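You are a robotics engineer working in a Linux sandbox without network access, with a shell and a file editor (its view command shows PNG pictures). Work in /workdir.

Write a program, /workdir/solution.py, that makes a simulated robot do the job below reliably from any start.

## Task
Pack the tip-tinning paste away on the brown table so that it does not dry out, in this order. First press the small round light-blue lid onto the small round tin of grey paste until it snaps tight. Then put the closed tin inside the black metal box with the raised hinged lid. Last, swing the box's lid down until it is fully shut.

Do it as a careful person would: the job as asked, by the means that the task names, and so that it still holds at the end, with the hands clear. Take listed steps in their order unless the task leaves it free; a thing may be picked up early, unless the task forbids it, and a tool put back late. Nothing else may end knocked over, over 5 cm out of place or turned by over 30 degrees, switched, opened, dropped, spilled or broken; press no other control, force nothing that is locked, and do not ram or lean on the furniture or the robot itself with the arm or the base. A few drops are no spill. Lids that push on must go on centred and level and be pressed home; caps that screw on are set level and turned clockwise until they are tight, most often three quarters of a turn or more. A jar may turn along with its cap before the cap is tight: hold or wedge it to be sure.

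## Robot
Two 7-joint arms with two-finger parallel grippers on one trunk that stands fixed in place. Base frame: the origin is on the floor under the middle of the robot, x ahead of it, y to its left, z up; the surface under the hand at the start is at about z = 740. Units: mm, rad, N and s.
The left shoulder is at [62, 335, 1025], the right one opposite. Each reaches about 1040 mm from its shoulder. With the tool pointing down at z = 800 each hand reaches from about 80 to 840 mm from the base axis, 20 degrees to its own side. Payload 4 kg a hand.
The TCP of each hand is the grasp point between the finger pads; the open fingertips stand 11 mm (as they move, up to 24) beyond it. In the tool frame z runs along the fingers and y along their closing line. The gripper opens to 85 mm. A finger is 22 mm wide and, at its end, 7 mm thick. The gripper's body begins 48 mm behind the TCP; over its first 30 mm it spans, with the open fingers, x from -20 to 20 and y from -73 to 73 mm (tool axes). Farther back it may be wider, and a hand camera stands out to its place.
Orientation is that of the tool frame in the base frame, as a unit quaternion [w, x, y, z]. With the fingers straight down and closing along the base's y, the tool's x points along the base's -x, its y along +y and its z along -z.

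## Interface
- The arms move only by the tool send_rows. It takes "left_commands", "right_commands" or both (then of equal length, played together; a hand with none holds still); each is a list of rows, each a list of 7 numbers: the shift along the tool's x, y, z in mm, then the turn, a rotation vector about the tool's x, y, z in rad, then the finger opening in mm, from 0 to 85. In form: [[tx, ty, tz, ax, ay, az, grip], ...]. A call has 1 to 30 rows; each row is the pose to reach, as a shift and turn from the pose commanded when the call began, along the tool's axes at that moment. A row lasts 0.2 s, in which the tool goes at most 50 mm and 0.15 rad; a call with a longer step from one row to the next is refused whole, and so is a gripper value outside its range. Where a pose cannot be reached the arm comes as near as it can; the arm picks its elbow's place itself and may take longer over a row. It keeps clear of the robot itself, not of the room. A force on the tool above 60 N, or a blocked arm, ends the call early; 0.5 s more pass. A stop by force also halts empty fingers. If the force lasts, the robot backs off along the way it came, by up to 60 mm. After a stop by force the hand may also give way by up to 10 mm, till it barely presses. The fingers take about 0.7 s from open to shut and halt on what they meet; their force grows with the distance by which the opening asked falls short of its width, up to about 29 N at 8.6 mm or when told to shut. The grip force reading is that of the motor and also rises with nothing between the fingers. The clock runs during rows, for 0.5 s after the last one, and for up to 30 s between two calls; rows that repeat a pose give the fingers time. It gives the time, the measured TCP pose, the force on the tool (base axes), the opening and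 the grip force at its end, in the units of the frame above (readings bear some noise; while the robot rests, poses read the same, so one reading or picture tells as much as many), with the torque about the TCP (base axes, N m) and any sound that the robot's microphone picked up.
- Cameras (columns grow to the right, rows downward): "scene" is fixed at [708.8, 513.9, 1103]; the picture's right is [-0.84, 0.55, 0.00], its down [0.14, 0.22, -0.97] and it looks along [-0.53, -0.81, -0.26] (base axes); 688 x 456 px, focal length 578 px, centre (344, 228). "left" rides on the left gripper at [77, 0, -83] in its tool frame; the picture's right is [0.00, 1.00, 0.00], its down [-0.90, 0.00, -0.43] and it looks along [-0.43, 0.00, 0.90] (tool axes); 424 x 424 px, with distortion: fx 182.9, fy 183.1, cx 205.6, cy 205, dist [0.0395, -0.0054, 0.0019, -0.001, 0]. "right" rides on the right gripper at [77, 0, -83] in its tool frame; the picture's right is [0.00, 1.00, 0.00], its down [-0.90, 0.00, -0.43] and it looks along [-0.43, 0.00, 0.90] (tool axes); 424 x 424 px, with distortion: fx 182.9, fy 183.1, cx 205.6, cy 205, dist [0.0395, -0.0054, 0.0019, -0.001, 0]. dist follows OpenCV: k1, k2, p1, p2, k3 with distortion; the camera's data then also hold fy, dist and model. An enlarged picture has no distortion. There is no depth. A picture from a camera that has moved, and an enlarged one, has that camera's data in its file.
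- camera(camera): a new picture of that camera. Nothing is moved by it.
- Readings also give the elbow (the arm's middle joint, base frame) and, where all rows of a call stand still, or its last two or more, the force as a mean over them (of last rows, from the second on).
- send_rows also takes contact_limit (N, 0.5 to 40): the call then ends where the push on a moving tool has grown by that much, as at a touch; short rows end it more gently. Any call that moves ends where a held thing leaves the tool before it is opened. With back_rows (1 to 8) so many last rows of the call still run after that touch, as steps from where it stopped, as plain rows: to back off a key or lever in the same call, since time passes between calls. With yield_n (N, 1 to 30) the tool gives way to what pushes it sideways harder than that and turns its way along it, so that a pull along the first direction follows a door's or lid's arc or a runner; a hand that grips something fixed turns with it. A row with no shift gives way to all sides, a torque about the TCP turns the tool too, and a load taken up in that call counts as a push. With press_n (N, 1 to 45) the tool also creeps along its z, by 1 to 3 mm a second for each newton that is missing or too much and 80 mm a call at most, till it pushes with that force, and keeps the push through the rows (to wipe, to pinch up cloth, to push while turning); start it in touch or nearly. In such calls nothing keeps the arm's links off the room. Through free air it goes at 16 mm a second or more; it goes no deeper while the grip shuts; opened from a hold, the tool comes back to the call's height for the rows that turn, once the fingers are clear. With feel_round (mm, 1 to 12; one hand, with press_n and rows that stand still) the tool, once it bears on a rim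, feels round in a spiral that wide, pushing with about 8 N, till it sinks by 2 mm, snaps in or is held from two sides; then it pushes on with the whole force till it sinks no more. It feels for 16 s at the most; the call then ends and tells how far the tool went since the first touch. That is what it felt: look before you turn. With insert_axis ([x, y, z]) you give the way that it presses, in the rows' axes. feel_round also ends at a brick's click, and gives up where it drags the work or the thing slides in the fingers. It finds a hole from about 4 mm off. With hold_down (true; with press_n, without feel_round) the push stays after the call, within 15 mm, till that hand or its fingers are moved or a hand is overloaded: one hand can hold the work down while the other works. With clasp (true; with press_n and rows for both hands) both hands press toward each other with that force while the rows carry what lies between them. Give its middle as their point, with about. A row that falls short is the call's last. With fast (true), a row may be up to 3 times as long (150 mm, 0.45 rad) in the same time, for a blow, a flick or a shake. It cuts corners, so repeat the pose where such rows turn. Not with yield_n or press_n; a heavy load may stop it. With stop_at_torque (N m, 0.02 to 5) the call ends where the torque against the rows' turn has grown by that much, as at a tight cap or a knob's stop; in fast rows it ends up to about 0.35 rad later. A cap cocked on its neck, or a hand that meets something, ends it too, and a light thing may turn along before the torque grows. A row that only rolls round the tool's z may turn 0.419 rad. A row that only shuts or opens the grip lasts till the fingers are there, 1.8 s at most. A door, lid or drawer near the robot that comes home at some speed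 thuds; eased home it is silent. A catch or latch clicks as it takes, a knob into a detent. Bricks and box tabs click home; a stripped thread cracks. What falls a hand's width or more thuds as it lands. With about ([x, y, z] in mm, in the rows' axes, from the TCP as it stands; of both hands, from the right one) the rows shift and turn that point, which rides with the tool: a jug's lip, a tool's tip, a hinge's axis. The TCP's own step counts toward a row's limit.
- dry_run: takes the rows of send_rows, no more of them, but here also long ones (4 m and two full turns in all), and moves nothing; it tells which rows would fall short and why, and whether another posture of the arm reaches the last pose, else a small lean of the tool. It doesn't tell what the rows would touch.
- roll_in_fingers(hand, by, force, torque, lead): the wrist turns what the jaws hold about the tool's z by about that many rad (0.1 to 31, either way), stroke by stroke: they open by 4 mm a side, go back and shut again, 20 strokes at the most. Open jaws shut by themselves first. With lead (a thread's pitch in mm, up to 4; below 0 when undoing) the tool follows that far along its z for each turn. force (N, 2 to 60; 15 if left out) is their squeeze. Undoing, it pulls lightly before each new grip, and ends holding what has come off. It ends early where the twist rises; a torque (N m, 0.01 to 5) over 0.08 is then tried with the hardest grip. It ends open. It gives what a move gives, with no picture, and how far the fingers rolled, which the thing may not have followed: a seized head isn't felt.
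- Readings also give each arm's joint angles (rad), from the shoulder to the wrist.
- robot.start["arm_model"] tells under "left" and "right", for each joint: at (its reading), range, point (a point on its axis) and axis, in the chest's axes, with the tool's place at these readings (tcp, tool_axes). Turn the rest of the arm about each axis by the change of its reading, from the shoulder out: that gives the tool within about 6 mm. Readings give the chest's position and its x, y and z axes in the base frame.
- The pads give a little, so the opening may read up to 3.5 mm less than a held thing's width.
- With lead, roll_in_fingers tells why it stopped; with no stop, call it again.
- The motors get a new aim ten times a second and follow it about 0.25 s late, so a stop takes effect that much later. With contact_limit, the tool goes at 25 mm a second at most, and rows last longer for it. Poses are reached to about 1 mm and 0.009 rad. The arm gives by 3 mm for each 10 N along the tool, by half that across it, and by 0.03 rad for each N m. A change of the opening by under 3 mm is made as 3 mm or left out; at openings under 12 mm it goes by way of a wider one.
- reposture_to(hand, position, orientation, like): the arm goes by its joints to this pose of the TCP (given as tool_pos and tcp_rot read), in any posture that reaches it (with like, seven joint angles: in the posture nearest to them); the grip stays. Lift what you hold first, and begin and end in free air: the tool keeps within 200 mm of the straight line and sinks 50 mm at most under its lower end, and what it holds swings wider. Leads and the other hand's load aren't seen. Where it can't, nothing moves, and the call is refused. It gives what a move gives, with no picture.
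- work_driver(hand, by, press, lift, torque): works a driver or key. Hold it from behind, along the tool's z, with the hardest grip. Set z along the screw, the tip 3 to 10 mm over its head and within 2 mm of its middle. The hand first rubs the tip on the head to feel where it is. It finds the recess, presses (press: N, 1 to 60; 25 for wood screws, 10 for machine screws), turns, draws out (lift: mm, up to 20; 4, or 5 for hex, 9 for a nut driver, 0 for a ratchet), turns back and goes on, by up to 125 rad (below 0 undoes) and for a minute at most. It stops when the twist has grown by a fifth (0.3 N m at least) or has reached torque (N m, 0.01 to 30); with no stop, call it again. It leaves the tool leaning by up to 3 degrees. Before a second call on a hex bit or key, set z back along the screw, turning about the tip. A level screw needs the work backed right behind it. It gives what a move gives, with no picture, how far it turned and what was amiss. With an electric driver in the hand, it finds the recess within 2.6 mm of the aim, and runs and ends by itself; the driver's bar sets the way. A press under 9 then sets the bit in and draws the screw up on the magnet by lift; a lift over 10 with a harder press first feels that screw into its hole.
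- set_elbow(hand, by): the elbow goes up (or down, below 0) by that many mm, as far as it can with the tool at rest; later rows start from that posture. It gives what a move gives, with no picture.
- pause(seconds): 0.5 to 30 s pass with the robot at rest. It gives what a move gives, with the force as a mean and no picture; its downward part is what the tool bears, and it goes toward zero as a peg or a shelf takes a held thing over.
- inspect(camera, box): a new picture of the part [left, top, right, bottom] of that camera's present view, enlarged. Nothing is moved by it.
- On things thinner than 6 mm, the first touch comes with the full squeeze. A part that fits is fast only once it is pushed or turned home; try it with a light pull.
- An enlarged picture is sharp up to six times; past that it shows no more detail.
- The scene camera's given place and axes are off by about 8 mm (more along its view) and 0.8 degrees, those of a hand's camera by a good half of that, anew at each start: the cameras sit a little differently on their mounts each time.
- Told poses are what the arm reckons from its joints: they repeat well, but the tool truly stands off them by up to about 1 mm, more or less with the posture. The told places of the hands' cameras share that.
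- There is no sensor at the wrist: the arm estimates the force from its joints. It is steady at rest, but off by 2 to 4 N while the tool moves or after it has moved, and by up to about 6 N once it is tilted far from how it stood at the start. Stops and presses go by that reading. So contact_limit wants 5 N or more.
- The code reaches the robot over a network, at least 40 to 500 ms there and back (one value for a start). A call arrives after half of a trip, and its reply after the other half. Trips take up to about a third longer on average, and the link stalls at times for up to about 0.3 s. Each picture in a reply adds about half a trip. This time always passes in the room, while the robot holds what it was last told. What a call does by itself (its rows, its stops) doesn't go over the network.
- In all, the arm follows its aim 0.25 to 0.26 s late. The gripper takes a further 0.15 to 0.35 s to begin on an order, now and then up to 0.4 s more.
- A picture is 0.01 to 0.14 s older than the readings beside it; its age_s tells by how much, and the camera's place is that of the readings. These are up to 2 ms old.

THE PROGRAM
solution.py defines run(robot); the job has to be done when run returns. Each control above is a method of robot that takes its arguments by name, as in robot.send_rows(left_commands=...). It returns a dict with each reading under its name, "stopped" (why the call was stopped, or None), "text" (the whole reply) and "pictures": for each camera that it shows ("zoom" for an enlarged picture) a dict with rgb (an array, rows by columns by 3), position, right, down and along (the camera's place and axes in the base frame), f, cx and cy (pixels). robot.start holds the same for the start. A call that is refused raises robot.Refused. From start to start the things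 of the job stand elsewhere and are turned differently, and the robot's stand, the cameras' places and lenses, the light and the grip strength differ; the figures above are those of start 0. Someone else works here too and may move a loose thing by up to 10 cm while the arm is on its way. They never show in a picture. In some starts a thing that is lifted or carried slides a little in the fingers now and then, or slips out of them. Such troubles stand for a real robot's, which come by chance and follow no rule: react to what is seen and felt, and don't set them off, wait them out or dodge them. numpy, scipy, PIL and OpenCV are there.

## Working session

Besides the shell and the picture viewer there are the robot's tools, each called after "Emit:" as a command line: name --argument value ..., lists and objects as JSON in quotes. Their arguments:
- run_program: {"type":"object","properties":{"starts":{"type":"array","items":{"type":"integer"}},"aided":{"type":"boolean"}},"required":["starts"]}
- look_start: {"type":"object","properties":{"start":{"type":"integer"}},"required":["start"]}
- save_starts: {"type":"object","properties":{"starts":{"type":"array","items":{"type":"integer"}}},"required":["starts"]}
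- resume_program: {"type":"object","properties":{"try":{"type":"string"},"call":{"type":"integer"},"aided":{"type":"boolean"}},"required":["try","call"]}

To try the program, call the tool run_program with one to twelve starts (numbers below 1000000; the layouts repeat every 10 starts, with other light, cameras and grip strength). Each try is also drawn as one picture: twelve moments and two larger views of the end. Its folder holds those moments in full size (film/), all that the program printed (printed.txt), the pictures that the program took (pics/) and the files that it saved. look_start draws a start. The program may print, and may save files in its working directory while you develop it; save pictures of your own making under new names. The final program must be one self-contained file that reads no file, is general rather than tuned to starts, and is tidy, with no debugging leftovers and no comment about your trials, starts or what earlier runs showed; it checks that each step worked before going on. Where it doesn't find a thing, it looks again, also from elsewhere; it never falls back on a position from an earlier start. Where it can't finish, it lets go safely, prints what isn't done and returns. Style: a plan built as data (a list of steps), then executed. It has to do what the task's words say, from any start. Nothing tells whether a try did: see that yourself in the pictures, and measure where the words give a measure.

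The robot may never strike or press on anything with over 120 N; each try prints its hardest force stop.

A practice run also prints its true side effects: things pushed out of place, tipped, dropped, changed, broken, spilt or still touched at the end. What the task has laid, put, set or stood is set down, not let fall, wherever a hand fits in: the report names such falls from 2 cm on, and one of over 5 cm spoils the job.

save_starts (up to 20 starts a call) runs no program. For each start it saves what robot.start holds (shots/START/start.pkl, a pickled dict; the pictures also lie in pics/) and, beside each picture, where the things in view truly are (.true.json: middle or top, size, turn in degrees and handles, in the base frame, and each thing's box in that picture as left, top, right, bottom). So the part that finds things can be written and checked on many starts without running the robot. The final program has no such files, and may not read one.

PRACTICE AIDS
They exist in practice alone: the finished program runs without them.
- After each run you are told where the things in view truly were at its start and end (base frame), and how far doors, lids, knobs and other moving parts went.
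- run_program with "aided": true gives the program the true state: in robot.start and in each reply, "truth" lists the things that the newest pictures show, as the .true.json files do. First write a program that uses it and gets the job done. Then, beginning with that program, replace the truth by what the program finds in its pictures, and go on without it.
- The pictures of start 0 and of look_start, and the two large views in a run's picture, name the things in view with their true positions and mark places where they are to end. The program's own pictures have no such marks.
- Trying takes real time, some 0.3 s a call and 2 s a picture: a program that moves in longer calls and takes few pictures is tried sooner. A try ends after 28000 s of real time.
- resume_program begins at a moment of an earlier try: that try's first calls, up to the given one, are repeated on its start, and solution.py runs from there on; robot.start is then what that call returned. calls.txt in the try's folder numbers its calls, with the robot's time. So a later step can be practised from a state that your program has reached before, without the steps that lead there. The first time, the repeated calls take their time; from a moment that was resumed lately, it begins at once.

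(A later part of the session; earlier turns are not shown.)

```bash
cd /workdir; ls; ls src runs; cat src/a_head.py src/b_geom.py
```

```text
base.py
ex1.py
ex2.py
ex3.py
mont.py
pics
pr.sh
runs
shots
solution.py
src
start0
tab.py
v
runs:
002_start0
003_start0
004_start0
005_start1
005_start2
005_start3
005_start8
006_start1
006_start10
006_start11
006_start12
006_start13
006_start14
006_start4
006_start5
006_start6
006_start7
006_start8
006_start9

src:
a_head.py
b_geom.py
dev_collect.py
"""Close the tin of tip-tinning paste, put it into the black box and shut the box.

Units are mm, rad and N, in the robot's base frame. The tool always points straight down, so a
tool pose is (x, y, z, yaw), where yaw is the direction of the tool's x axis (the camera's side).
"""
from collections import namedtuple

import cv2
import numpy as np
from scipy import ndimage
from scipy.optimize import least_squares
from scipy.sparse import coo_matrix
from scipy.sparse.csgraph import dijkstra
from scipy.spatial.transform import Rotation

UP = np.array([0.0, 0.0, 1.0])
HANDS = ("left", "right")
TABLE_GUESS = 740.0

# The things.
LID_RADIUS, LID_HEIGHT, LABEL_RADIUS = 17.5, 6.0, 13.5
TIN_RADIUS, TIN_HEIGHT = 15.5, 9.5
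CLOSED_HEIGHT = 12.7
BOX_WIDTH, BOX_DEPTH, BOX_HEIGHT, BOX_FLOOR = 120.0, 100.0, 42.0, 4.0
FLAP_WIDTH, FLAP_LENGTH, FLAP_THICKNESS = 124.0, 103.0, 2.7

# The robot.
SHOULDER = {"left": np.array([62.0, 335.0]), "right": np.array([62.0, -335.0])}
CAMERA_PLACE = np.array([77.0, 0.0, -83.0])
REACH = (230.0, 700.0)
WRIST_RANGE = np.radians(160.0)


class Trouble(Exception):
    """Something did not go as planned; the step may be tried again."""


def wrap(angle):
    return (angle + np.pi) % (2 * np.pi) - np.pi


def heading(yaw):
    return np.array([np.cos(yaw), np.sin(yaw), 0.0])


def tool_axes(yaw):
    c, s = np.cos(yaw), np.sin(yaw)
    return np.array([[c, s, 0.0], [s, -c, 0.0], [0.0, 0.0, -1.0]])


def fingertip(opening):
    """How far the fingertips stand beyond the TCP."""
    return float(np.interp(opening, [0, 20, 35, 42, 48, 60, 85], [24.1, 24.1, 23.2, 22.4, 21.4, 18.8, 11.0]))


# ---------------------------------------------------------------- the box and the room for the hand

class Box(namedtuple("Box", "x y facing flap table")):
    """The box: its middle, the direction from its hinge to its front, and the angle of its lid (the flap)."""

    @property
    def middle(self):
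        return np.array([self.x, self.y, self.table])

    @property
    def front(self):
        return heading(self.facing)

    @property
    def side(self):
        return heading(self.facing + np.pi / 2)

    @property
    def hinge(self):
        return self.middle - self.front * BOX_DEPTH / 2 + UP * BOX_HEIGHT

    def body_block(self):
        """A block is (middle, axes as rows, half sizes)."""
        half = np.array([BOX_DEPTH, BOX_WIDTH, BOX_HEIGHT]) / 2
        return self.middle + UP * half[2], np.array([self.front, self.side, UP]), half

    def flap_block(self, extra=0.0):
        along = self.front * np.cos(self.flap) + UP * np.sin(self.flap)
        outward = UP * np.cos(self.flap) - self.front * np.sin(self.flap)
        half = np.array([FLAP_LENGTH + extra, FLAP_WIDTH, FLAP_THICKNESS]) / 2
        return self.hinge + along * (half[0] - 1) + outward * half[2], np.array([along, self.side, outward]), half

    def obstacles(self):
        middle, axes, half = self.body_block()
        blocks = [self.flap_block(extra=6.0)]
        for axis in (0, 1):
            wall = half.copy()
            wall[axis] = 1.0
            blocks += [(middle + sign * (half[axis] - 1) * axes[axis], axes, wall) for sign in (-1, 1)]
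        return blocks

    def contains(self, point):
        offset = point - self.middle
        return abs(offset @ self.front) < BOX_DEPTH / 2 and abs(offset @ self.side) < BOX_WIDTH / 2


def disc_block(top, table):
    """A block round a tin or a lid whose top has its middle at that point."""
    half = np.array([LID_RADIUS - 1, LID_RADIUS - 1, (top[2] - table) / 2])
    return top - UP * half[2], np.eye(3), half


def hand_spheres(opening, holding=False):
    """The hand as spheres (x, y, z, radius) in the tool frame."""
    tip, gap = fingertip(opening), opening / 2
    spheres = [(0, 0, -65, 30), (0, 0, -110, 42), (0, 0, -150, 48), (82, 0, -103, 24), (55, 0, -115, 12)]
    for s in (-1, 1):
        spheres += [(x, s * (gap + 4), tip - 5, 5.5) for x in (-6, 6)]
        spheres += [(x, s * (gap + 7), tip - up, 9) for x in (-4, 4) for up in (16, 28, 38)]
        low, high = np.array([0, s * (gap + 12), tip - 50]), np.array([0, s * (49 + 0.11 * opening), -68])
        spheres += [(*(low + (high - low) * k), 18) for k in (0, 0.33, 0.67, 1)]
        spheres += [(0, s * 30, -80, 24), (-40, s * 8, -98, 20), (-40, s * 8, -115, 20), (62, s * 25, -151, 26)]
    if holding:
        spheres += [(14 * np.cos(a), 14 * np.sin(a), tip - 2, 4) for a in np.arange(8) * np.pi / 4]
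    return np.array(spheres, float)


def distance_to(blocks, points):
    nearest = np.full(points.shape[:-1], np.inf)
    for middle, axes, half in blocks:
        outside = np.maximum(np.abs((points - middle) @ axes.T) - half, 0)
        nearest = np.minimum(nearest, np.linalg.norm(outside, axis=-1))
    return nearest


def placed(poses, points):
    """Points of the tool frame in the base frame, for each of many poses."""
    poses = np.asarray(poses, float)[..., None, :]
    c, s = np.cos(poses[..., 3]), np.sin(poses[..., 3])
    x, y, z = points[:, 0], points[:, 1], points[:, 2]
    return np.stack([poses[..., 0] + c * x + s * y, poses[..., 1] + s * x - c * y, poses[..., 2] - z], axis=-1)


def clearance(poses, spheres, blocks):
    return (distance_to(blocks, placed(poses, spheres)) - spheres[:, 3]).min(axis=-1)


def wrist_angle(hand, poses):
    """The yaw counted from the direction in which the arm stretches."""
    offset = poses[..., :2] - SHOULDER[hand]
    return poses[..., 3] - np.arctan2(offset[..., 1], offset[..., 0])


def strain(hand, places):
    """How awkward a place is for an arm; above 1 it is out of reach."""
    offset = np.asarray(places, float)[..., :2] - SHOULDER[hand]
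    distance = np.linalg.norm(offset, axis=-1)
    across = np.arctan2(-offset[..., 1] * np.sign(SHOULDER[hand][1]), offset[..., 0])
    return np.maximum.reduce([distance / REACH[1], REACH[0] / distance, across / np.radians(72)])


def in_range(hand, poses):
    return (strain(hand, poses) <= 1) & (np.abs(wrist_angle(hand, poses)) <= WRIST_RANGE)


def span(start, end, step, turn_step):
    """Evenly spaced poses after the start, up to the end."""
    change = np.asarray(end, float) - start
    count = int(np.ceil(max(np.linalg.norm(change[:3]) / step, abs(change[3]) / turn_step, 1)))
    return start + change * (np.arange(1, count + 1) / count)[:, None]


def low_route(hand, start, end, spheres, blocks, near_edge):
    """Waypoints from one pose to another of the same height that go round the obstacles, or None."""
    margin = min(18.0, clearance(np.array([start, end]), spheres, blocks).min() - 1)

    def free(poses):
        return in_range(hand, poses) & (clearance(poses, spheres, blocks) >= margin)

    def straight(a, b):
        return free(span(a, b, 5, 0.05)[:-1]).all()

    if straight(start, end):
        return [end]
    axes = np.arange(250, 760, 20.0), np.arange(-560, 570, 20.0), np.radians(np.arange(-240, 241, 15.0))
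    x, y, yaw = np.meshgrid(*axes, indexing="ij")
    nodes = np.stack([x, y, np.full(x.shape, end[2]), yaw], axis=-1).reshape(-1, 4)
    usable = in_range(hand, nodes)
    usable[usable] = clearance(nodes[usable], spheres, blocks) >= max(margin, 12)
    index = np.arange(len(nodes)).reshape(x.shape)
    pairs = [(index[:-1], index[1:]), (index[:, :-1], index[:, 1:]), (index[..., :-1], index[..., 1:]),
             (index[:-1, :-1], index[1:, 1:]), (index[:-1, 1:], index[1:, :-1])]
    links = np.concatenate([np.column_stack([a.ravel(), b.ravel()]) for a, b in pairs])
    links = links[usable[links].all(axis=1)]
    scale = np.array([1, 1, 0, 40.0])
    for k, pose in enumerate((start, end)):
        nearest = np.argsort(np.where(usable, np.linalg.norm((nodes - pose) * scale, axis=1), np.inf))[:40]
        reached = [(len(nodes) + k, n) for n in nearest if straight(pose, nodes[n])]
        links = np.vstack([links, np.array(reached, int).reshape(-1, 2)])
    nodes = np.vstack([nodes, start, end])
    a, b = nodes[links[:, 0]], nodes[links[:, 1]]
    cost = np.linalg.norm((a - b) * scale, axis=1) * (1 + np.maximum(near_edge - a[:, 0], 0) / 25) + 1e-3
    graph = coo_matrix((cost, links.T), shape=(len(nodes),) * 2)
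    length, before = dijkstra(graph, directed=False, indices=len(nodes) - 1, return_predecessors=True)
    chain = [len(nodes) - 2]
    if not np.isfinite(length[chain[0]]):
        return None
    while before[chain[-1]] >= 0:
        chain.append(before[chain[-1]])
    route, at = [], 0
    while at < len(chain) - 1:
        at = next((k for k in range(len(chain) - 1, at + 1, -1) if straight(nodes[chain[at]], nodes[chain[k]])), at + 1)
        route.append(nodes[chain[at]])
    return route
```

```bash
cd /workdir; cat src/dev_collect.py; cat mont.py; cat pr.sh
```

```text
import pickle, time
class Arm:
    def __init__(s, job, hand):
        s.job, s.hand, s.opening = job, hand, 85.0
        p=s.position; o=p[:2]-SHOULDER[hand]; s.yaw=np.arctan2(o[1],o[0])+job.now[hand+'_joint angles'][6]*(-1 if hand=='left' else 1)
    @property
    def position(s): return np.array(s.job.now[s.hand + '_tool_pos'], float)
    @property
    def axes(s):
        w,x,y,z = s.job.now[s.hand + '_tcp_rot']; return Rotation.from_quat([x,y,z,w]).as_matrix()
    @property
    def pose(s):
        a=s.axes; s.yaw += wrap(np.arctan2(a[1,0],a[0,0])-s.yaw); return np.append(s.position,s.yaw)
    def move(s,*ways,step=40,opening=None,tag='',**k):
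        if opening is not None: s.opening=opening
        poses=[];at=s.pose
        for w in ways:
            poses+=list(span(at,w,step,0.14)); at=np.array(w,float)
        for i in range(0,len(poses),20):
            p,A=s.position,s.axes
            rows=[[*map(float,A.T@(q[:3]-p)),*map(float,Rotation.from_matrix(A.T@tool_axes(q[3])).as_rotvec()),float(s.opening)] for q in poses[i:i+20]]
            r=s.send(rows,tag,**k); s.pose
            if r['stopped']: break
        return r
    def send(s,rows,tag='',**k):
        r=s.job.robot.send_rows(**{s.hand+'_commands':rows},**k); s.job.now.update(r); s.job.now['heard']=r.get('heard'); h=s.hand
        print(f"{tag:8s} {h[0]} t={r['t']} p={r[h+'_tool_pos']} yaw={np.degrees(s.pose[3]):.0f} F={r[h+'_ft_force']} w={r[h+'_gripper_width']} g={r[h+'_grasp_force']} q7={r[h+'_joint angles'][6]} el={r[h+'_elbow']} heard={r.get('heard')} stop={(r['stopped'] or '')[:150]}", [k for k in r if not k.startswith(('left','right','chest')) and k not in('stopped','text','t','truth','pictures','heard')] or '')
        return r
    def still(s,n=1,opening=None,tag='',**k):
        if opening is not None: s.opening=opening
        return s.send([[0,0,0,0,0,0,float(s.opening)]]*n,tag,**k)
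class Job: pass
def run(robot):
    J=Job(); J.robot=robot; J.now=dict(robot.start); arms={h:Arm(J,h) for h in HANDS}
    T={}; data=[]; TZ=740.
    def note(r):
        for t in r.get('truth',[]):
            if 'tin' in t['name']:
                o=T.get(t['name'])
                if o and 'centre' in o and np.linalg.norm(np.subtract(o['centre'],t['centre']))>4: print('   MOVED',t['name'],o['centre'],t['centre'],t.get('tilt'))
                T[t['name']]=t
    note(robot.start)
    def rec(tag,r,arm):
        note(r)
        pic=list(r['pictures'].values())[0]
        data.append(dict(tag=tag,pic=pic,hand=arm.hand,now={k:v for k,v in J.now.items() if k not in('pictures','truth','text','arm_model')},truth=dict(T)))
    def shot(tag,arm,cam=None): rec(tag,robot.camera(camera=cam or arm.hand),arm)
    def zoom(tag,arm,P,r=30):
        A=arm.axes; c=arm.position+A@CAMERA_PLACE; d=A.T@(np.array(P,float)-c)
        x,y,z=d[1],d@[-.903,0,-.43],d@[-.43,0,.903]
        k=1+0.0395*(x*x+y*y)/z/z
        u,v=205.6+182.9*x/z*k,205+183.1*y/z*k; h=max(35,183*r/z)
        rec(tag,robot.inspect(camera=arm.hand,box=[int(max(0,u-h)),int(max(0,v-h)),int(min(424,u+h)),int(min(424,v+h))]),arm)
    C=lambda n: np.array(T[n]['centre'],float)
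    LID,TIN='tip tinner lid','tip tinner tin'
    def box():
        c=C('stencil tin'); f=c-np.array(T['stencil tin lid']['pivot']); return Box(c[0],c[1],np.arctan2(f[1],f[0]),np.radians(T['stencil tin lid']['now']),TZ)
    def choose(*P):
        h=min(HANDS,key=lambda h:max(strain(h,p) for p in P)); o=arms['left' if h=='right' else 'right']
        pk=np.array([310,260 if o.hand=='left' else -380,1100,0.]); pk[3]=np.sign(wrist_angle(o.hand,o.pose))*np.radians(100)-wrist_angle(o.hand,pk); q=o.pose; q[2]=max(q[2],950); q[3]+=np.clip(wrist_angle(o.hand,q),-1.9,1.9)-wrist_angle(o.hand,q); o.move(q,pk,tag='park'); shot('park',o)
        return arms[h]
    def best_yaw(arm,places,spheres,blocks,near):
        yaws=np.radians(np.arange(-240,240,5.))
        poses=np.array([[[*p,y] for p in places] for y in yaws])
        w=wrist_angle(arm.hand,poses)
        cost=-np.minimum(clearance(poses,spheres,blocks).min(1),30)+2*abs(yaws-near)+1000*(~in_range(arm.hand,poses)).any(1)+20*np.maximum(abs(w).max(1)-np.radians(125),0)
        i=cost.argmin(); print('yaw',np.degrees(yaws[i]),'clear',clearance(poses[i],spheres,blocks).min()); return yaws[i]
    def pick(arm,name,top,near):
        P=C(name); yaw=best_yaw(arm,[[P[0],P[1],z] for z in (765,800,840,880)],hand_spheres(50),box().obstacles(),near)
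        p=arm.pose; arm.move([p[0],p[1],max(p[2],930),p[3]],[P[0],P[1],930,yaw],opening=50,tag='over')
        shot('high_full',arm); zoom('high_lid',arm,C(LID))
        if top<10:
            sgn=1 if wrist_angle(arm.hand,arm.pose)<0 else -1
            for d in (1.6,0.8):
                P=C(name); arm.move([P[0],P[1],930,yaw+sgn*d],tag='cal'); zoom('high_lid',arm,C(LID)); 
                if d>1: shot('high_full',arm)
                if np.linalg.norm(C(TIN)-C(LID))<130: zoom('high_tin',arm,C(TIN))
        P=C(name); yaw=best_yaw(arm,[[P[0],P[1],z] for z in (765,800,840,880)],hand_spheres(50),box().obstacles(),yaw)
        arm.move([P[0],P[1],930,yaw],[P[0],P[1],805,yaw],step=25,tag='down'); zoom('mid_lid',arm,C(LID)); shot('mid_full',arm); shot('scene',arm,'scene')
        if np.linalg.norm(C(name)-P)>3: return pick(arm,name,top,yaw)
        arm.move([P[0],P[1],775,yaw],step=15)
        arm.move([P[0],P[1],750,yaw],step=2,contact_limit=6,tag='touch')
        z=arm.position[2]; arm.move([P[0],P[1],z+3.5,yaw]); zoom('low_lid',arm,C(LID))
        arm.still(opening=20,tag='grip'); zoom('held_lid',arm,C(LID))
        return yaw
    def carry(arm,end):
        p=arm.pose; p[2]=end[2]; arm.move(p,step=10,tag='lift')
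        t0=time.process_time()
        route=low_route(arm.hand,p,np.array(end,float),hand_spheres(35,True),box().obstacles()[:1 if end[2]>800 else 5],min(p[0],end[0],box().x-60)-10)
        print('route',None if route is None else np.round(route,1).tolist(),time.process_time()-t0)
        return arm.move(*route,step=20,tag='carry')
    try:
        if LID not in T:
            arms['left'].move([400,150,1100,arms['left'].yaw]); shot('park',arms['left'])
        arm=choose(C(LID),C(TIN))
        yaw=pick(arm,LID,6,arm.yaw)
        P=C(TIN)
        yaws=np.radians(np.arange(-240,240,5.))
        poses=np.array([[[P[0]-d*np.cos(y),P[1]-d*np.sin(y),z,y] for d,z in((0,772),(38,788))] for y in yaws])
        cost=-np.minimum(clearance(poses,hand_spheres(45,True),box().obstacles()).min(1),30)+2*abs(yaws-yaw)+1000*(~in_range(arm.hand,poses)).any(1)+20*np.maximum(abs(wrist_angle(arm.hand,poses)).max(1)-np.radians(125),0)
        yaw=yaws[cost.argmin()]
        r=carry(arm,poses[cost.argmin(),1])
        shot('pair_full',arm); shot('scene',arm,'scene')
        if arm.job.now[arm.hand+'_gripper_width']<30: print('LOST',T[LID]); shot('lost',arm,'scene'); print(T[LID]); return
        for d in (38,60,77):
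            P=C(TIN); arm.move([P[0]-d*np.cos(yaw),P[1]-d*np.sin(yaw),788,yaw],step=15)
            zoom(f'pair_tin{d}',arm,C(TIN),26)
            if d==38: zoom('pair_lid',arm,C(LID),26); zoom('pair_both',arm,(C(LID)+C(TIN))/2,45)
        P=C(TIN); arm.move([P[0],P[1],788,yaw],[P[0],P[1],781,yaw],step=15); zoom('pre_lid',arm,C(LID),26)
        e=C(TIN)-C(LID); p=arm.pose; print('err',e,T[LID])
        if np.abs(e[:2]).max()>1.5: p[:2]+=e[:2]
        else: p[:2]=P[:2]+0.5*(e[:2]+p[:2]-P[:2])
        arm.move([p[0],p[1],765,yaw],step=1,contact_limit=6,tag='nest'); zoom('nest_lid',arm,C(LID),26); print(T[LID],T[TIN])
        for f in (8,12,16,20,25,30,37,45):
            r=arm.still(6,press_n=f,tag=f'press{f}')
            if r.get('heard'): break
        zoom('snap_lid',arm,C(LID),26); print(T[LID],T[TIN])
        arm.still(opening=50,tag='open')
        p=arm.pose; p[2]=930; arm.move(p,step=25); zoom('high_lid',arm,C(LID))
        arm=choose(C(TIN),C('stencil tin'))
        B=box(); P=B.middle+B.front*10
        ybox=best_yaw(arm,[[P[0],P[1],z] for z in (769,790,815,850)],hand_spheres(45),B.obstacles()[:1],0)
        arm.move([*arm.position[:2],max(arm.position[2],950),arm.yaw],[P[0],P[1],950,ybox],tag='boxlook'); shot('box_full',arm); shot('scene',arm,'scene')
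        yaw=pick(arm,TIN,12,ybox)
        B=box(); P=B.middle+B.front*10
        r=carry(arm,[P[0],P[1],815,ybox]); shot('overbox_full',arm); shot('scene',arm,'scene'); zoom('held_lid',arm,C(LID)); print(T[LID],T[TIN])
        if arm.job.now[arm.hand+'_gripper_width']<30: print('LOST'); shot('lost',arm,'scene'); return
        arm.move([P[0],P[1],780,ybox],step=10)
        arm.move([P[0],P[1],760,ybox],step=2,contact_limit=6,tag='set')
        arm.still(opening=45,tag='open')
        arm.move([P[0],P[1],950,ybox],step=25); shot('box_full',arm); zoom('inbox_lid',arm,C(LID))
        B=box(); P=B.hinge-B.front*45
        arm.move([P[0],P[1],950,ybox],opening=0); shot('box_full',arm)
        arm.move([P[0],P[1],891,ybox],step=20)
        ways=[[*(B.hinge+B.front*(85*np.cos(a)-11)+UP*(85*np.sin(a)+24)),ybox] for a in np.radians(np.arange(105,9,-5))]
        arm.move(*ways,step=10,tag='swing')
        P=B.hinge+B.front*80
        arm.move([P[0],P[1],800,ybox],step=2,contact_limit=6,tag='touch')
        for f in (6,9,12,16,20,25,30,37,45):
            if J.now.get('heard'): break
            r=arm.still(6,press_n=f,tag=f'press{f}')
            if r.get('heard'): break
        p=arm.pose;p[2]=950; arm.move(p,opening=0); shot('box_full',arm)
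    finally:
        pickle.dump(data,open('data.pkl','wb'))
import sys
from PIL import Image, ImageDraw
def mont(files,out,cols=3,scale=1.0,label=True):
    ims=[Image.open(f).convert('RGB') for f in files]
    ims=[i.resize((int(i.width*scale),int(i.height*scale)),Image.LANCZOS) if scale!=1 else i for i in ims]
    w=max(i.width for i in ims);h=max(i.height for i in ims)
    rows=(len(ims)+cols-1)//cols
    m=Image.new('RGB',(w*min(cols,len(ims)),h*rows))
    d=ImageDraw.Draw(m)
    for k,i in enumerate(ims):
        m.paste(i,(k%cols*w,k//cols*h))
        if label: d.text((k%cols*w+3,k//cols*h+3),'/'.join(files[k].split('/')[-3:]).replace('pics/',''),fill=(255,255,0))
    m.save(out)
if __name__=='__main__':
    mont(sys.argv[4:],sys.argv[1],int(sys.argv[2]),float(sys.argv[3]))
grep -vE "^(right_|left_|chest|left joints|right joints|t: |ht_|ght_|[0-9 .,-]+\]?$)" "$1"/printed.txt | cut -c1-${2:-330}
```

```bash
cd /workdir; for s in 1 4 5 6 7 8 9 11 12 13 14; do echo "== $s"; grep -E "^(touch|grip|nest|press|set|err)" runs/006_start$s/printed.txt | sed -E 's/ q7=.*heard/ heard/' | cut -c1-135 | grep -vE "press.*heard=None" ; done
```

```text
== 1
touch    r t=23.6 p=[480.1, 99.7, 760.8] yaw=90 F=[-1.1, -0.4, 1.4] w=49.9 g=0.1 heard=None stop=stopped in row 10 (right hand): the fo
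grip     r t=26.7 p=[480.4, 100.3, 764.9] yaw=90 F=[-0.2, -1.2, 2.1] w=34.3 g=29.0 heard=None stop= 
err [  1.   0. -14.] {'name': 'tip tinner lid', 'centre': [412.0, -179.0, 759.0], 'size': [36.0, 35.0, 6.0], 'yaw': -75.0, 'tilt': 0, '
nest     r t=49.6 p=[413.3, -178.9, 773.4] yaw=105 F=[-1.1, -1.7, 0.7] w=34.3 g=29.2 heard=None stop=stopped in row 12 (right hand): th
press25  r t=60.3 p=[413.9, -178.1, 772.1] yaw=105 F=[-3.0, -3.9, 25.2] w=34.3 g=28.9 heard=snap stop= 
touch    r t=81.0 p=[414.7, -178.1, 761.0] yaw=105 F=[-0.2, -1.1, 0.1] w=49.9 g=0.1 heard=None stop=stopped in row 10 (right hand): the
grip     r t=84.1 p=[413.8, -178.5, 764.5] yaw=105 F=[-0.2, -1.4, 1.6] w=34.8 g=28.9 heard=None stop= 
set      r t=96.4 p=[452.5, -13.8, 768.5] yaw=100 F=[0.3, 0.3, -0.7] w=34.8 g=29.3 heard=None stop=stopped in row 9 (right hand): the f
touch    r t=113.0 p=[441.5, -3.0, 812.4] yaw=100 F=[0.0, -1.0, 1.7] w=0.0 g=21.6 heard=None stop=stopped in row 8 (right hand): the fo
press12  r t=119.1 p=[441.2, -2.8, 808.7] yaw=100 F=[-0.9, -1.1, 10.7] w=0.0 g=18.7 heard=click stop= 
== 4
touch    l t=19.0 p=[529.9, 149.7, 761.5] yaw=-145 F=[0.2, 0.1, 1.2] w=50.4 g=0.0 heard=None stop=stopped in row 10 (left hand): the fo
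grip     l t=21.1 p=[530.2, 149.9, 766.1] yaw=-145 F=[2.6, -0.8, 1.6] w=34.3 g=28.1 heard=None stop= 
err [  1.   0. -13.] {'name': 'tip tinner lid', 'centre': [526.0, 0.0, 758.0], 'size': [36.0, 35.0, 6.0], 'yaw': -90.0, 'tilt': 1, 'foo
nest     l t=33.7 p=[527.5, -0.6, 774.2] yaw=-145 F=[0.9, -0.1, 0.8] w=34.3 g=28.0 heard=None stop=stopped in row 13 (left hand): the f
press25  l t=42.8 p=[528.5, -1.5, 772.9] yaw=-145 F=[-4.7, 5.5, 25.9] w=34.3 g=27.4 heard=snap stop= 
touch    r t=66.2 p=[528.2, -0.8, 760.8] yaw=95 F=[-0.6, -0.8, 1.3] w=50.4 g=0.1 heard=None stop=stopped in row 11 (right hand): the fo
grip     r t=68.3 p=[527.5, -0.8, 764.2] yaw=95 F=[0.4, -0.7, 1.2] w=35.2 g=27.6 heard=None stop= 
set      r t=78.1 p=[505.1, -292.9, 768.1] yaw=95 F=[0.3, 0.1, 1.0] w=35.2 g=27.9 heard=None stop=stopped in row 9 (right hand): the fo
touch    r t=92.7 p=[494.4, -281.2, 812.3] yaw=95 F=[0.7, -0.2, 2.6] w=0.0 g=18.0 heard=None stop=stopped in row 8 (right hand): the fo
press12  r t=98.1 p=[494.3, -280.9, 808.6] yaw=95 F=[-3.1, -0.5, 11.3] w=0.0 g=18.4 heard=click stop= 
== 5
touch    r t=20.0 p=[480.2, 50.4, 761.0] yaw=-80 F=[-1.4, 0.1, 1.9] w=50.0 g=0.0 heard=None stop=stopped in row 11 (right hand): the fo
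grip     r t=22.0 p=[479.7, 50.1, 765.3] yaw=-80 F=[-2.3, -0.8, 3.7] w=34.0 g=28.1 heard=None stop= 
err [  0.   0. -13.] {'name': 'tip tinner lid', 'centre': [483.0, -93.0, 758.0], 'size': [36.0, 35.0, 6.0], 'yaw': -90.0, 'tilt': 0, 'f
nest     r t=33.0 p=[483.6, -93.0, 773.6] yaw=-80 F=[0.4, -0.9, 2.0] w=34.0 g=27.9 heard=None stop=stopped in row 11 (right hand): the 
press25  r t=41.8 p=[484.8, -92.6, 772.3] yaw=-80 F=[-4.0, -3.4, 25.4] w=34.0 g=28.3 heard=snap stop= 
touch    r t=60.4 p=[484.7, -93.2, 760.8] yaw=25 F=[-1.6, -0.8, 3.2] w=50.0 g=0.6 heard=None stop=stopped in row 10 (right hand): the f
grip     r t=62.8 p=[486.0, -93.4, 764.0] yaw=25 F=[-1.5, 0.6, 1.0] w=35.6 g=27.4 heard=None stop= 
set      r t=72.1 p=[398.2, -274.8, 768.1] yaw=25 F=[-0.4, -1.5, 1.3] w=35.6 g=27.8 heard=None stop=stopped in row 9 (right hand): the 
touch    r t=86.3 p=[404.5, -260.6, 812.0] yaw=25 F=[-0.9, -2.6, 2.3] w=0.0 g=18.3 heard=None stop=stopped in row 7 (right hand): the f
press9   r t=89.8 p=[404.7, -260.7, 808.7] yaw=25 F=[-3.3, -2.4, 8.4] w=0.0 g=18.0 heard=click stop= 
== 6
touch    l t=24.1 p=[479.7, 49.4, 760.8] yaw=-155 F=[0.4, -1.4, -0.9] w=50.4 g=0.4 heard=None stop=stopped in row 11 (left hand): the f
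grip     l t=27.4 p=[479.9, 50.6, 765.5] yaw=-155 F=[-0.1, -0.4, 1.1] w=34.1 g=38.9 heard=None stop= 
err [  0.   0. -14.] {'name': 'tip tinner lid', 'centre': [335.0, -66.0, 759.0], 'size': [36.0, 35.0, 6.0], 'yaw': -90.0, 'tilt': 0, 'f
nest     l t=46.8 p=[335.5, -66.5, 773.6] yaw=-155 F=[-0.4, -0.7, -0.3] w=34.1 g=39.2 heard=None stop=stopped in row 12 (left hand): th
press25  l t=58.2 p=[336.6, -67.7, 772.2] yaw=-155 F=[-3.6, 4.8, 25.0] w=34.1 g=39.1 heard=snap stop= 
touch    r t=88.2 p=[337.0, -67.8, 761.1] yaw=110 F=[0.7, -2.4, 0.5] w=50.4 g=0.4 heard=None stop=stopped in row 10 (right hand): the f
grip     r t=91.7 p=[337.1, -67.8, 764.3] yaw=110 F=[-0.3, -0.8, -0.6] w=35.2 g=38.7 heard=None stop= 
set      r t=103.3 p=[371.1, -234.9, 768.3] yaw=110 F=[-1.5, -1.4, 0.3] w=35.2 g=38.5 heard=None stop=stopped in row 8 (right hand): th
touch    r t=121.5 p=[358.5, -226.0, 812.6] yaw=110 F=[-1.4, -1.2, 1.1] w=0.0 g=29.2 heard=None stop=stopped in row 7 (right hand): the
press12  r t=127.9 p=[358.4, -225.7, 808.6] yaw=110 F=[-2.7, -2.6, 11.2] w=0.0 g=28.9 heard=click stop= 
== 7
touch    l t=19.5 p=[530.6, 100.4, 760.8] yaw=-150 F=[0.2, -0.7, 0.5] w=50.5 g=0.7 heard=None stop=stopped in row 11 (left hand): the f
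grip     l t=21.8 p=[530.3, 100.1, 765.5] yaw=-150 F=[1.1, -0.6, 1.9] w=34.0 g=19.6 heard=None stop= 
err [ -1.   1. -14.] {'name': 'tip tinner lid', 'centre': [438.0, -52.0, 759.0], 'size': [36.0, 35.0, 6.0], 'yaw': -89.0, 'tilt': 0, 'f
nest     l t=34.2 p=[437.6, -51.5, 773.8] yaw=-150 F=[0.2, -0.2, 0.1] w=34.0 g=20.1 heard=None stop=stopped in row 12 (left hand): the 
press20  l t=41.4 p=[438.1, -52.2, 772.5] yaw=-150 F=[-3.0, 3.1, 18.7] w=34.0 g=20.2 heard=snap stop= 
touch    r t=62.2 p=[438.3, -51.7, 761.1] yaw=50 F=[-0.2, 1.2, 0.8] w=50.5 g=0.7 heard=None stop=stopped in row 11 (right hand): the fo
grip     r t=64.3 p=[438.3, -52.7, 764.4] yaw=50 F=[0.0, 1.4, -0.2] w=35.5 g=20.1 heard=None stop= 
set      r t=73.5 p=[517.8, -265.3, 768.3] yaw=50 F=[0.2, 0.4, 0.0] w=35.5 g=19.6 heard=None stop=stopped in row 9 (right hand): the fo
touch    r t=88.0 p=[518.7, -250.0, 812.2] yaw=50 F=[-0.8, 0.4, 3.6] w=0.0 g=9.7 heard=None stop=stopped in row 8 (right hand): the for
press9   r t=91.5 p=[519.0, -250.0, 809.5] yaw=51 F=[-1.4, 1.1, 7.5] w=0.0 g=10.0 heard=click stop= 
== 8
touch    l t=22.4 p=[530.4, 99.9, 761.2] yaw=-100 F=[0.1, -0.2, 1.3] w=50.5 g=0.1 heard=None stop=stopped in row 11 (left hand): the fo
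grip     l t=25.2 p=[529.8, 100.3, 765.5] yaw=-100 F=[0.0, -0.2, 4.2] w=34.0 g=24.0 heard=None stop= 
err [  0.   0. -13.] {'name': 'tip tinner lid', 'centre': [442.0, 232.0, 758.0], 'size': [36.0, 35.0, 6.0], 'yaw': -90.0, 'tilt': 0, 'f
nest     l t=41.7 p=[442.7, 231.2, 773.7] yaw=-100 F=[-0.3, 1.9, 2.5] w=34.0 g=23.9 heard=None stop=stopped in row 12 (left hand): the 
press16  l t=48.0 p=[442.6, 231.5, 772.6] yaw=-100 F=[-1.5, 2.2, 15.6] w=34.0 g=23.3 heard=snap stop= 
touch    l t=68.9 p=[443.2, 230.7, 761.1] yaw=5 F=[0.5, -0.6, 2.2] w=50.2 g=0.1 heard=None stop=stopped in row 10 (left hand): the forc
grip     l t=71.6 p=[443.1, 230.7, 764.4] yaw=5 F=[0.1, -0.7, 1.0] w=35.6 g=23.9 heard=None stop= 
set      l t=83.3 p=[646.4, 67.9, 768.3] yaw=5 F=[-0.5, 1.3, 2.1] w=35.6 g=24.0 heard=None stop=stopped in row 10 (left hand): the forc
touch    l t=99.7 p=[658.9, 78.5, 811.8] yaw=5 F=[-0.4, -0.4, 2.8] w=0.0 g=13.8 heard=None stop=stopped in row 9 (left hand): the force
press9   l t=103.6 p=[659.1, 78.5, 809.0] yaw=5 F=[0.8, -0.2, 7.3] w=0.0 g=14.1 heard=click stop= 
== 9
touch    r t=19.4 p=[430.4, 49.6, 761.0] yaw=-75 F=[0.5, -1.0, 0.2] w=50.4 g=0.2 heard=None stop=stopped in row 11 (right hand): the fo
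grip     r t=21.4 p=[429.1, 50.2, 765.4] yaw=-75 F=[0.0, -1.0, 1.5] w=34.5 g=28.8 heard=None stop= 
err [ -1.   0. -14.] {'name': 'tip tinner lid', 'centre': [303.0, -200.0, 759.0], 'size': [36.0, 35.0, 6.0], 'yaw': -90.0, 'tilt': 0, '
nest     r t=34.0 p=[302.5, -199.6, 773.9] yaw=-75 F=[0.0, -0.4, -0.8] w=34.5 g=28.6 heard=None stop=stopped in row 12 (right hand): th
press20  r t=41.2 p=[302.4, -199.4, 772.6] yaw=-75 F=[-0.7, -1.4, 18.8] w=34.5 g=29.2 heard=snap stop= 
touch    r t=59.4 p=[302.8, -199.4, 760.9] yaw=115 F=[-0.5, -0.2, -0.7] w=49.9 g=0.8 heard=None stop=stopped in row 9 (right hand): the
grip     r t=61.6 p=[303.7, -197.8, 764.2] yaw=115 F=[-0.8, -0.9, -1.5] w=34.7 g=28.8 heard=None stop= 
set      r t=69.6 p=[411.6, -293.7, 768.1] yaw=115 F=[-0.4, -1.1, -0.1] w=34.7 g=28.3 heard=None stop=stopped in row 10 (right hand): t
touch    r t=83.5 p=[397.7, -286.1, 810.9] yaw=115 F=[0.5, -1.4, -1.3] w=0.0 g=21.0 heard=click stop=stopped in row 8 (right hand): the
== 11
touch    r t=18.9 p=[479.6, 99.9, 760.6] yaw=90 F=[-1.0, 3.0, 0.8] w=50.4 g=0.0 heard=None stop=stopped in row 11 (right hand): the for
grip     r t=21.1 p=[480.7, 100.1, 765.0] yaw=90 F=[-0.6, 2.3, 0.1] w=34.5 g=27.8 heard=None stop= 
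err [  0.   0. -13.] {'name': 'tip tinner lid', 'centre': [413.0, -179.0, 758.0], 'size': [36.0, 35.0, 6.0], 'yaw': -84.0, 'tilt': 0, '
nest     r t=38.4 p=[413.0, -179.3, 773.6] yaw=105 F=[-1.3, 0.8, 0.9] w=34.0 g=28.0 heard=None stop=stopped in row 11 (right hand): the
press25  r t=47.3 p=[413.8, -178.6, 772.4] yaw=105 F=[-3.9, -1.3, 26.3] w=34.0 g=28.0 heard=snap stop= 
touch    r t=61.9 p=[414.7, -178.8, 760.9] yaw=110 F=[-0.1, 0.3, 0.9] w=49.9 g=0.1 heard=None stop=stopped in row 10 (right hand): the 
grip     r t=63.9 p=[413.7, -179.2, 764.0] yaw=110 F=[-1.0, 1.5, -1.0] w=35.6 g=27.8 heard=None stop= 
set      r t=73.4 p=[452.8, -14.3, 767.8] yaw=100 F=[-0.5, 0.3, 0.9] w=35.6 g=28.0 heard=None stop=stopped in row 8 (right hand): the f
touch    r t=87.3 p=[439.9, -2.9, 808.8] yaw=100 F=[-0.5, -1.1, 0.7] w=0.0 g=17.9 heard=click stop=stopped in row 10 (right hand): the 
== 12
touch    l t=18.2 p=[480.4, 99.4, 760.8] yaw=-150 F=[-0.3, 1.2, 1.2] w=50.4 g=0.1 heard=None stop=stopped in row 11 (left hand): the fo
grip     l t=20.8 p=[480.0, 100.1, 765.2] yaw=-150 F=[0.1, -0.1, 3.2] w=34.0 g=27.1 heard=None stop= 
err [  1.   0. -14.] {'name': 'tip tinner lid', 'centre': [340.0, 73.0, 759.0], 'size': [36.0, 35.0, 6.0], 'yaw': -90.0, 'tilt': 0, 'fo
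nest     l t=33.4 p=[340.8, 73.0, 773.6] yaw=-150 F=[-0.2, 0.7, 1.7] w=34.0 g=27.2 heard=None stop=stopped in row 12 (left hand): the f
press20  l t=40.8 p=[341.3, 72.5, 772.2] yaw=-150 F=[-3.1, 1.8, 17.5] w=34.0 g=27.0 heard=snap stop= 
touch    r t=62.2 p=[340.6, 73.0, 761.0] yaw=10 F=[-0.5, -0.1, 0.9] w=50.4 g=0.0 heard=None stop=stopped in row 11 (right hand): the fo
grip     r t=64.6 p=[340.9, 70.6, 764.1] yaw=10 F=[0.3, 0.1, -0.2] w=35.2 g=27.7 heard=None stop= 
set      r t=75.8 p=[380.2, -250.5, 768.2] yaw=10 F=[-0.2, -1.3, 1.1] w=35.2 g=26.4 heard=None stop=stopped in row 8 (right hand): the 
touch    r t=90.8 p=[391.1, -239.4, 812.2] yaw=10 F=[1.6, 0.5, 3.6] w=0.0 g=16.6 heard=None stop=stopped in row 8 (right hand): the for
press12  r t=96.3 p=[391.4, -239.2, 808.7] yaw=10 F=[0.7, -0.2, 11.3] w=0.0 g=16.5 heard=click stop= 
== 13
touch    l t=26.9 p=[479.8, 150.0, 760.8] yaw=-140 F=[1.6, 0.3, 1.4] w=50.4 g=0.0 heard=None stop=stopped in row 11 (left hand): the fo
grip     l t=30.6 p=[480.3, 149.6, 765.0] yaw=-140 F=[1.2, -0.4, 2.9] w=34.4 g=37.7 heard=None stop= 
err [ -1.   1. -13.] {'name': 'tip tinner lid', 'centre': [414.0, 97.0, 758.0], 'size': [36.0, 35.0, 6.0], 'yaw': -15.0, 'tilt': 1, 'fo
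nest     l t=50.7 p=[412.4, 98.0, 773.1] yaw=-65 F=[0.4, -0.3, 0.9] w=34.4 g=37.7 heard=None stop=stopped in row 12 (left hand): the fo
press16  l t=57.8 p=[412.8, 98.1, 772.0] yaw=-65 F=[-1.9, 0.5, 15.2] w=34.4 g=38.0 heard=snap stop= 
touch    l t=85.2 p=[414.1, 97.5, 760.6] yaw=-25 F=[0.2, -1.7, 1.1] w=50.0 g=0.6 heard=None stop=stopped in row 10 (left hand): the for
grip     l t=88.8 p=[414.1, 97.6, 763.9] yaw=-24 F=[0.1, -0.6, -0.1] w=35.5 g=37.8 heard=None stop= 
set      l t=101.2 p=[511.7, 34.3, 767.7] yaw=60 F=[-0.3, -0.3, 1.7] w=35.5 g=37.8 heard=None stop=stopped in row 9 (left hand): the fo
touch    l t=120.1 p=[508.9, 51.3, 808.2] yaw=60 F=[-0.3, -0.3, 1.5] w=0.0 g=28.1 heard=click stop=stopped in row 11 (left hand): the f
== 14
touch    l t=28.7 p=[530.7, 150.6, 760.6] yaw=100 F=[-1.4, 1.5, 1.3] w=50.5 g=0.0 heard=None stop=stopped in row 11 (left hand): the fo
grip     l t=32.3 p=[529.9, 149.7, 765.0] yaw=100 F=[-2.2, 1.4, 3.0] w=33.9 g=43.7 heard=None stop= 
err [ -1.   0. -14.] {'name': 'tip tinner lid', 'centre': [528.0, 0.0, 759.0], 'size': [36.0, 35.0, 6.0], 'yaw': -105.0, 'tilt': 0, 'fo
nest     l t=51.7 p=[527.4, -0.7, 773.2] yaw=85 F=[-1.6, 0.3, 1.0] w=33.9 g=43.9 heard=None stop=stopped in row 13 (left hand): the for
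press20  l t=60.7 p=[528.0, -0.9, 772.1] yaw=85 F=[-5.6, 3.9, 20.0] w=33.9 g=44.4 heard=snap stop= 
touch    r t=92.6 p=[530.1, -2.1, 761.4] yaw=95 F=[1.2, 0.8, -0.4] w=50.5 g=0.3 heard=None stop=stopped in row 10 (right hand): the for
grip     r t=95.8 p=[530.0, -2.0, 765.0] yaw=95 F=[1.9, 0.1, -1.4] w=35.1 g=43.4 heard=None stop= 
set      r t=109.6 p=[505.5, -293.2, 769.0] yaw=95 F=[0.6, 2.6, 0.3] w=35.1 g=43.5 heard=None stop=stopped in row 9 (right hand): the f
touch    r t=127.9 p=[495.1, -281.4, 812.5] yaw=95 F=[1.3, 1.1, 2.4] w=0.0 g=33.7 heard=None stop=stopped in row 8 (right hand): the fo
press9   r t=132.1 p=[495.1, -281.1, 809.0] yaw=95 F=[-1.4, 0.7, 9.3] w=0.0 g=34.4 heard=click stop= 
```

```bash
cd /workdir; cat > dl.py <<'E'
import pickle,glob,numpy as np
from PIL import Image, ImageDraw
def load(run): return pickle.load(open(f'/workdir/runs/{run}/data.pkl','rb'))
RUNS=sorted(p.split('/')[-2] for p in glob.glob('/workdir/runs/00[56]*/data.pkl'))
def sheet(ims,labels,out,cols=4,size=None):
    ims=[Image.fromarray(np.asarray(i).astype(np.uint8)) for i in ims]
    if size: ims=[i.resize((size,int(size*i.height/i.width)),Image.LANCZOS) for i in ims]
    w=max(i.width for i in ims);h=max(i.height for i in ims)
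    m=Image.new('RGB',(w*min(cols,len(ims)),h*((len(ims)+cols-1)//cols)));d=ImageDraw.Draw(m)
    for k,i in enumerate(ims):
        m.paste(i,(k%cols*w,k//cols*h)); d.text((k%cols*w+3,k//cols*h+3),labels[k],fill=(255,255,0))
    m.save('/workdir/v/'+out)
E
python3 -c "
from dl import *
D=load('006_start5')
print([d['tag'] for d in D])
Z=[d for d in D if 'dist' not in d['pic'] and d['tag']!='scene']
sheet([d['pic']['rgb'] for d in Z],[d['tag'] for d in Z],'z5.png',6,280)
print({k:v for k,v in Z[0]['pic'].items() if k!='rgb'})
print({k:v for k,v in D[0]['pic'].items() if k!='rgb'})
"
```

```text
['park', 'high_full', 'high_lid', 'high_lid', 'high_full', 'high_lid', 'mid_lid', 'mid_full', 'scene', 'low_lid', 'held_lid', 'pair_full', 'scene', 'pair_tin38', 'pair_lid', 'pair_both', 'pair_tin60', 'pair_tin77', 'pre_lid', 'nest_lid', 'snap_lid', 'high_lid', 'park', 'box_full', 'scene', 'high_full', 'high_lid', 'mid_lid', 'mid_full', 'scene', 'low_lid', 'held_lid', 'overbox_full', 'scene', 'held_lid', 'box_full', 'inbox_lid', 'box_full', 'box_full']
{'position': array([ 491.6,  -26.4, 1011.9]), 'right': array([-0.9846, -0.1751, -0.0014]), 'down': array([-0.1585,  0.8881,  0.4316]), 'along': array([-0.0744,  0.4252, -0.9021]), 'f': 1109.5, 'cx': 215.6, 'cy': 399.0, 'age_s': 0.036}
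{'position': array([ 274.8,  192.5, 1182.1]), 'right': array([-0.8932,  0.4496,  0.0016]), 'down': array([0.4064, 0.806 , 0.4304]), 'along': array([ 0.1923,  0.3851, -0.9026]), 'f': 182.9, 'cx': 205.6, 'cy': 205.0, 'fy': 183.1, 'dist': array([ 0.0395, -0.0054,  0.0019, -0.001 ,  0.    ]), 'model': 'radial', 'age_s': 0.052}
```

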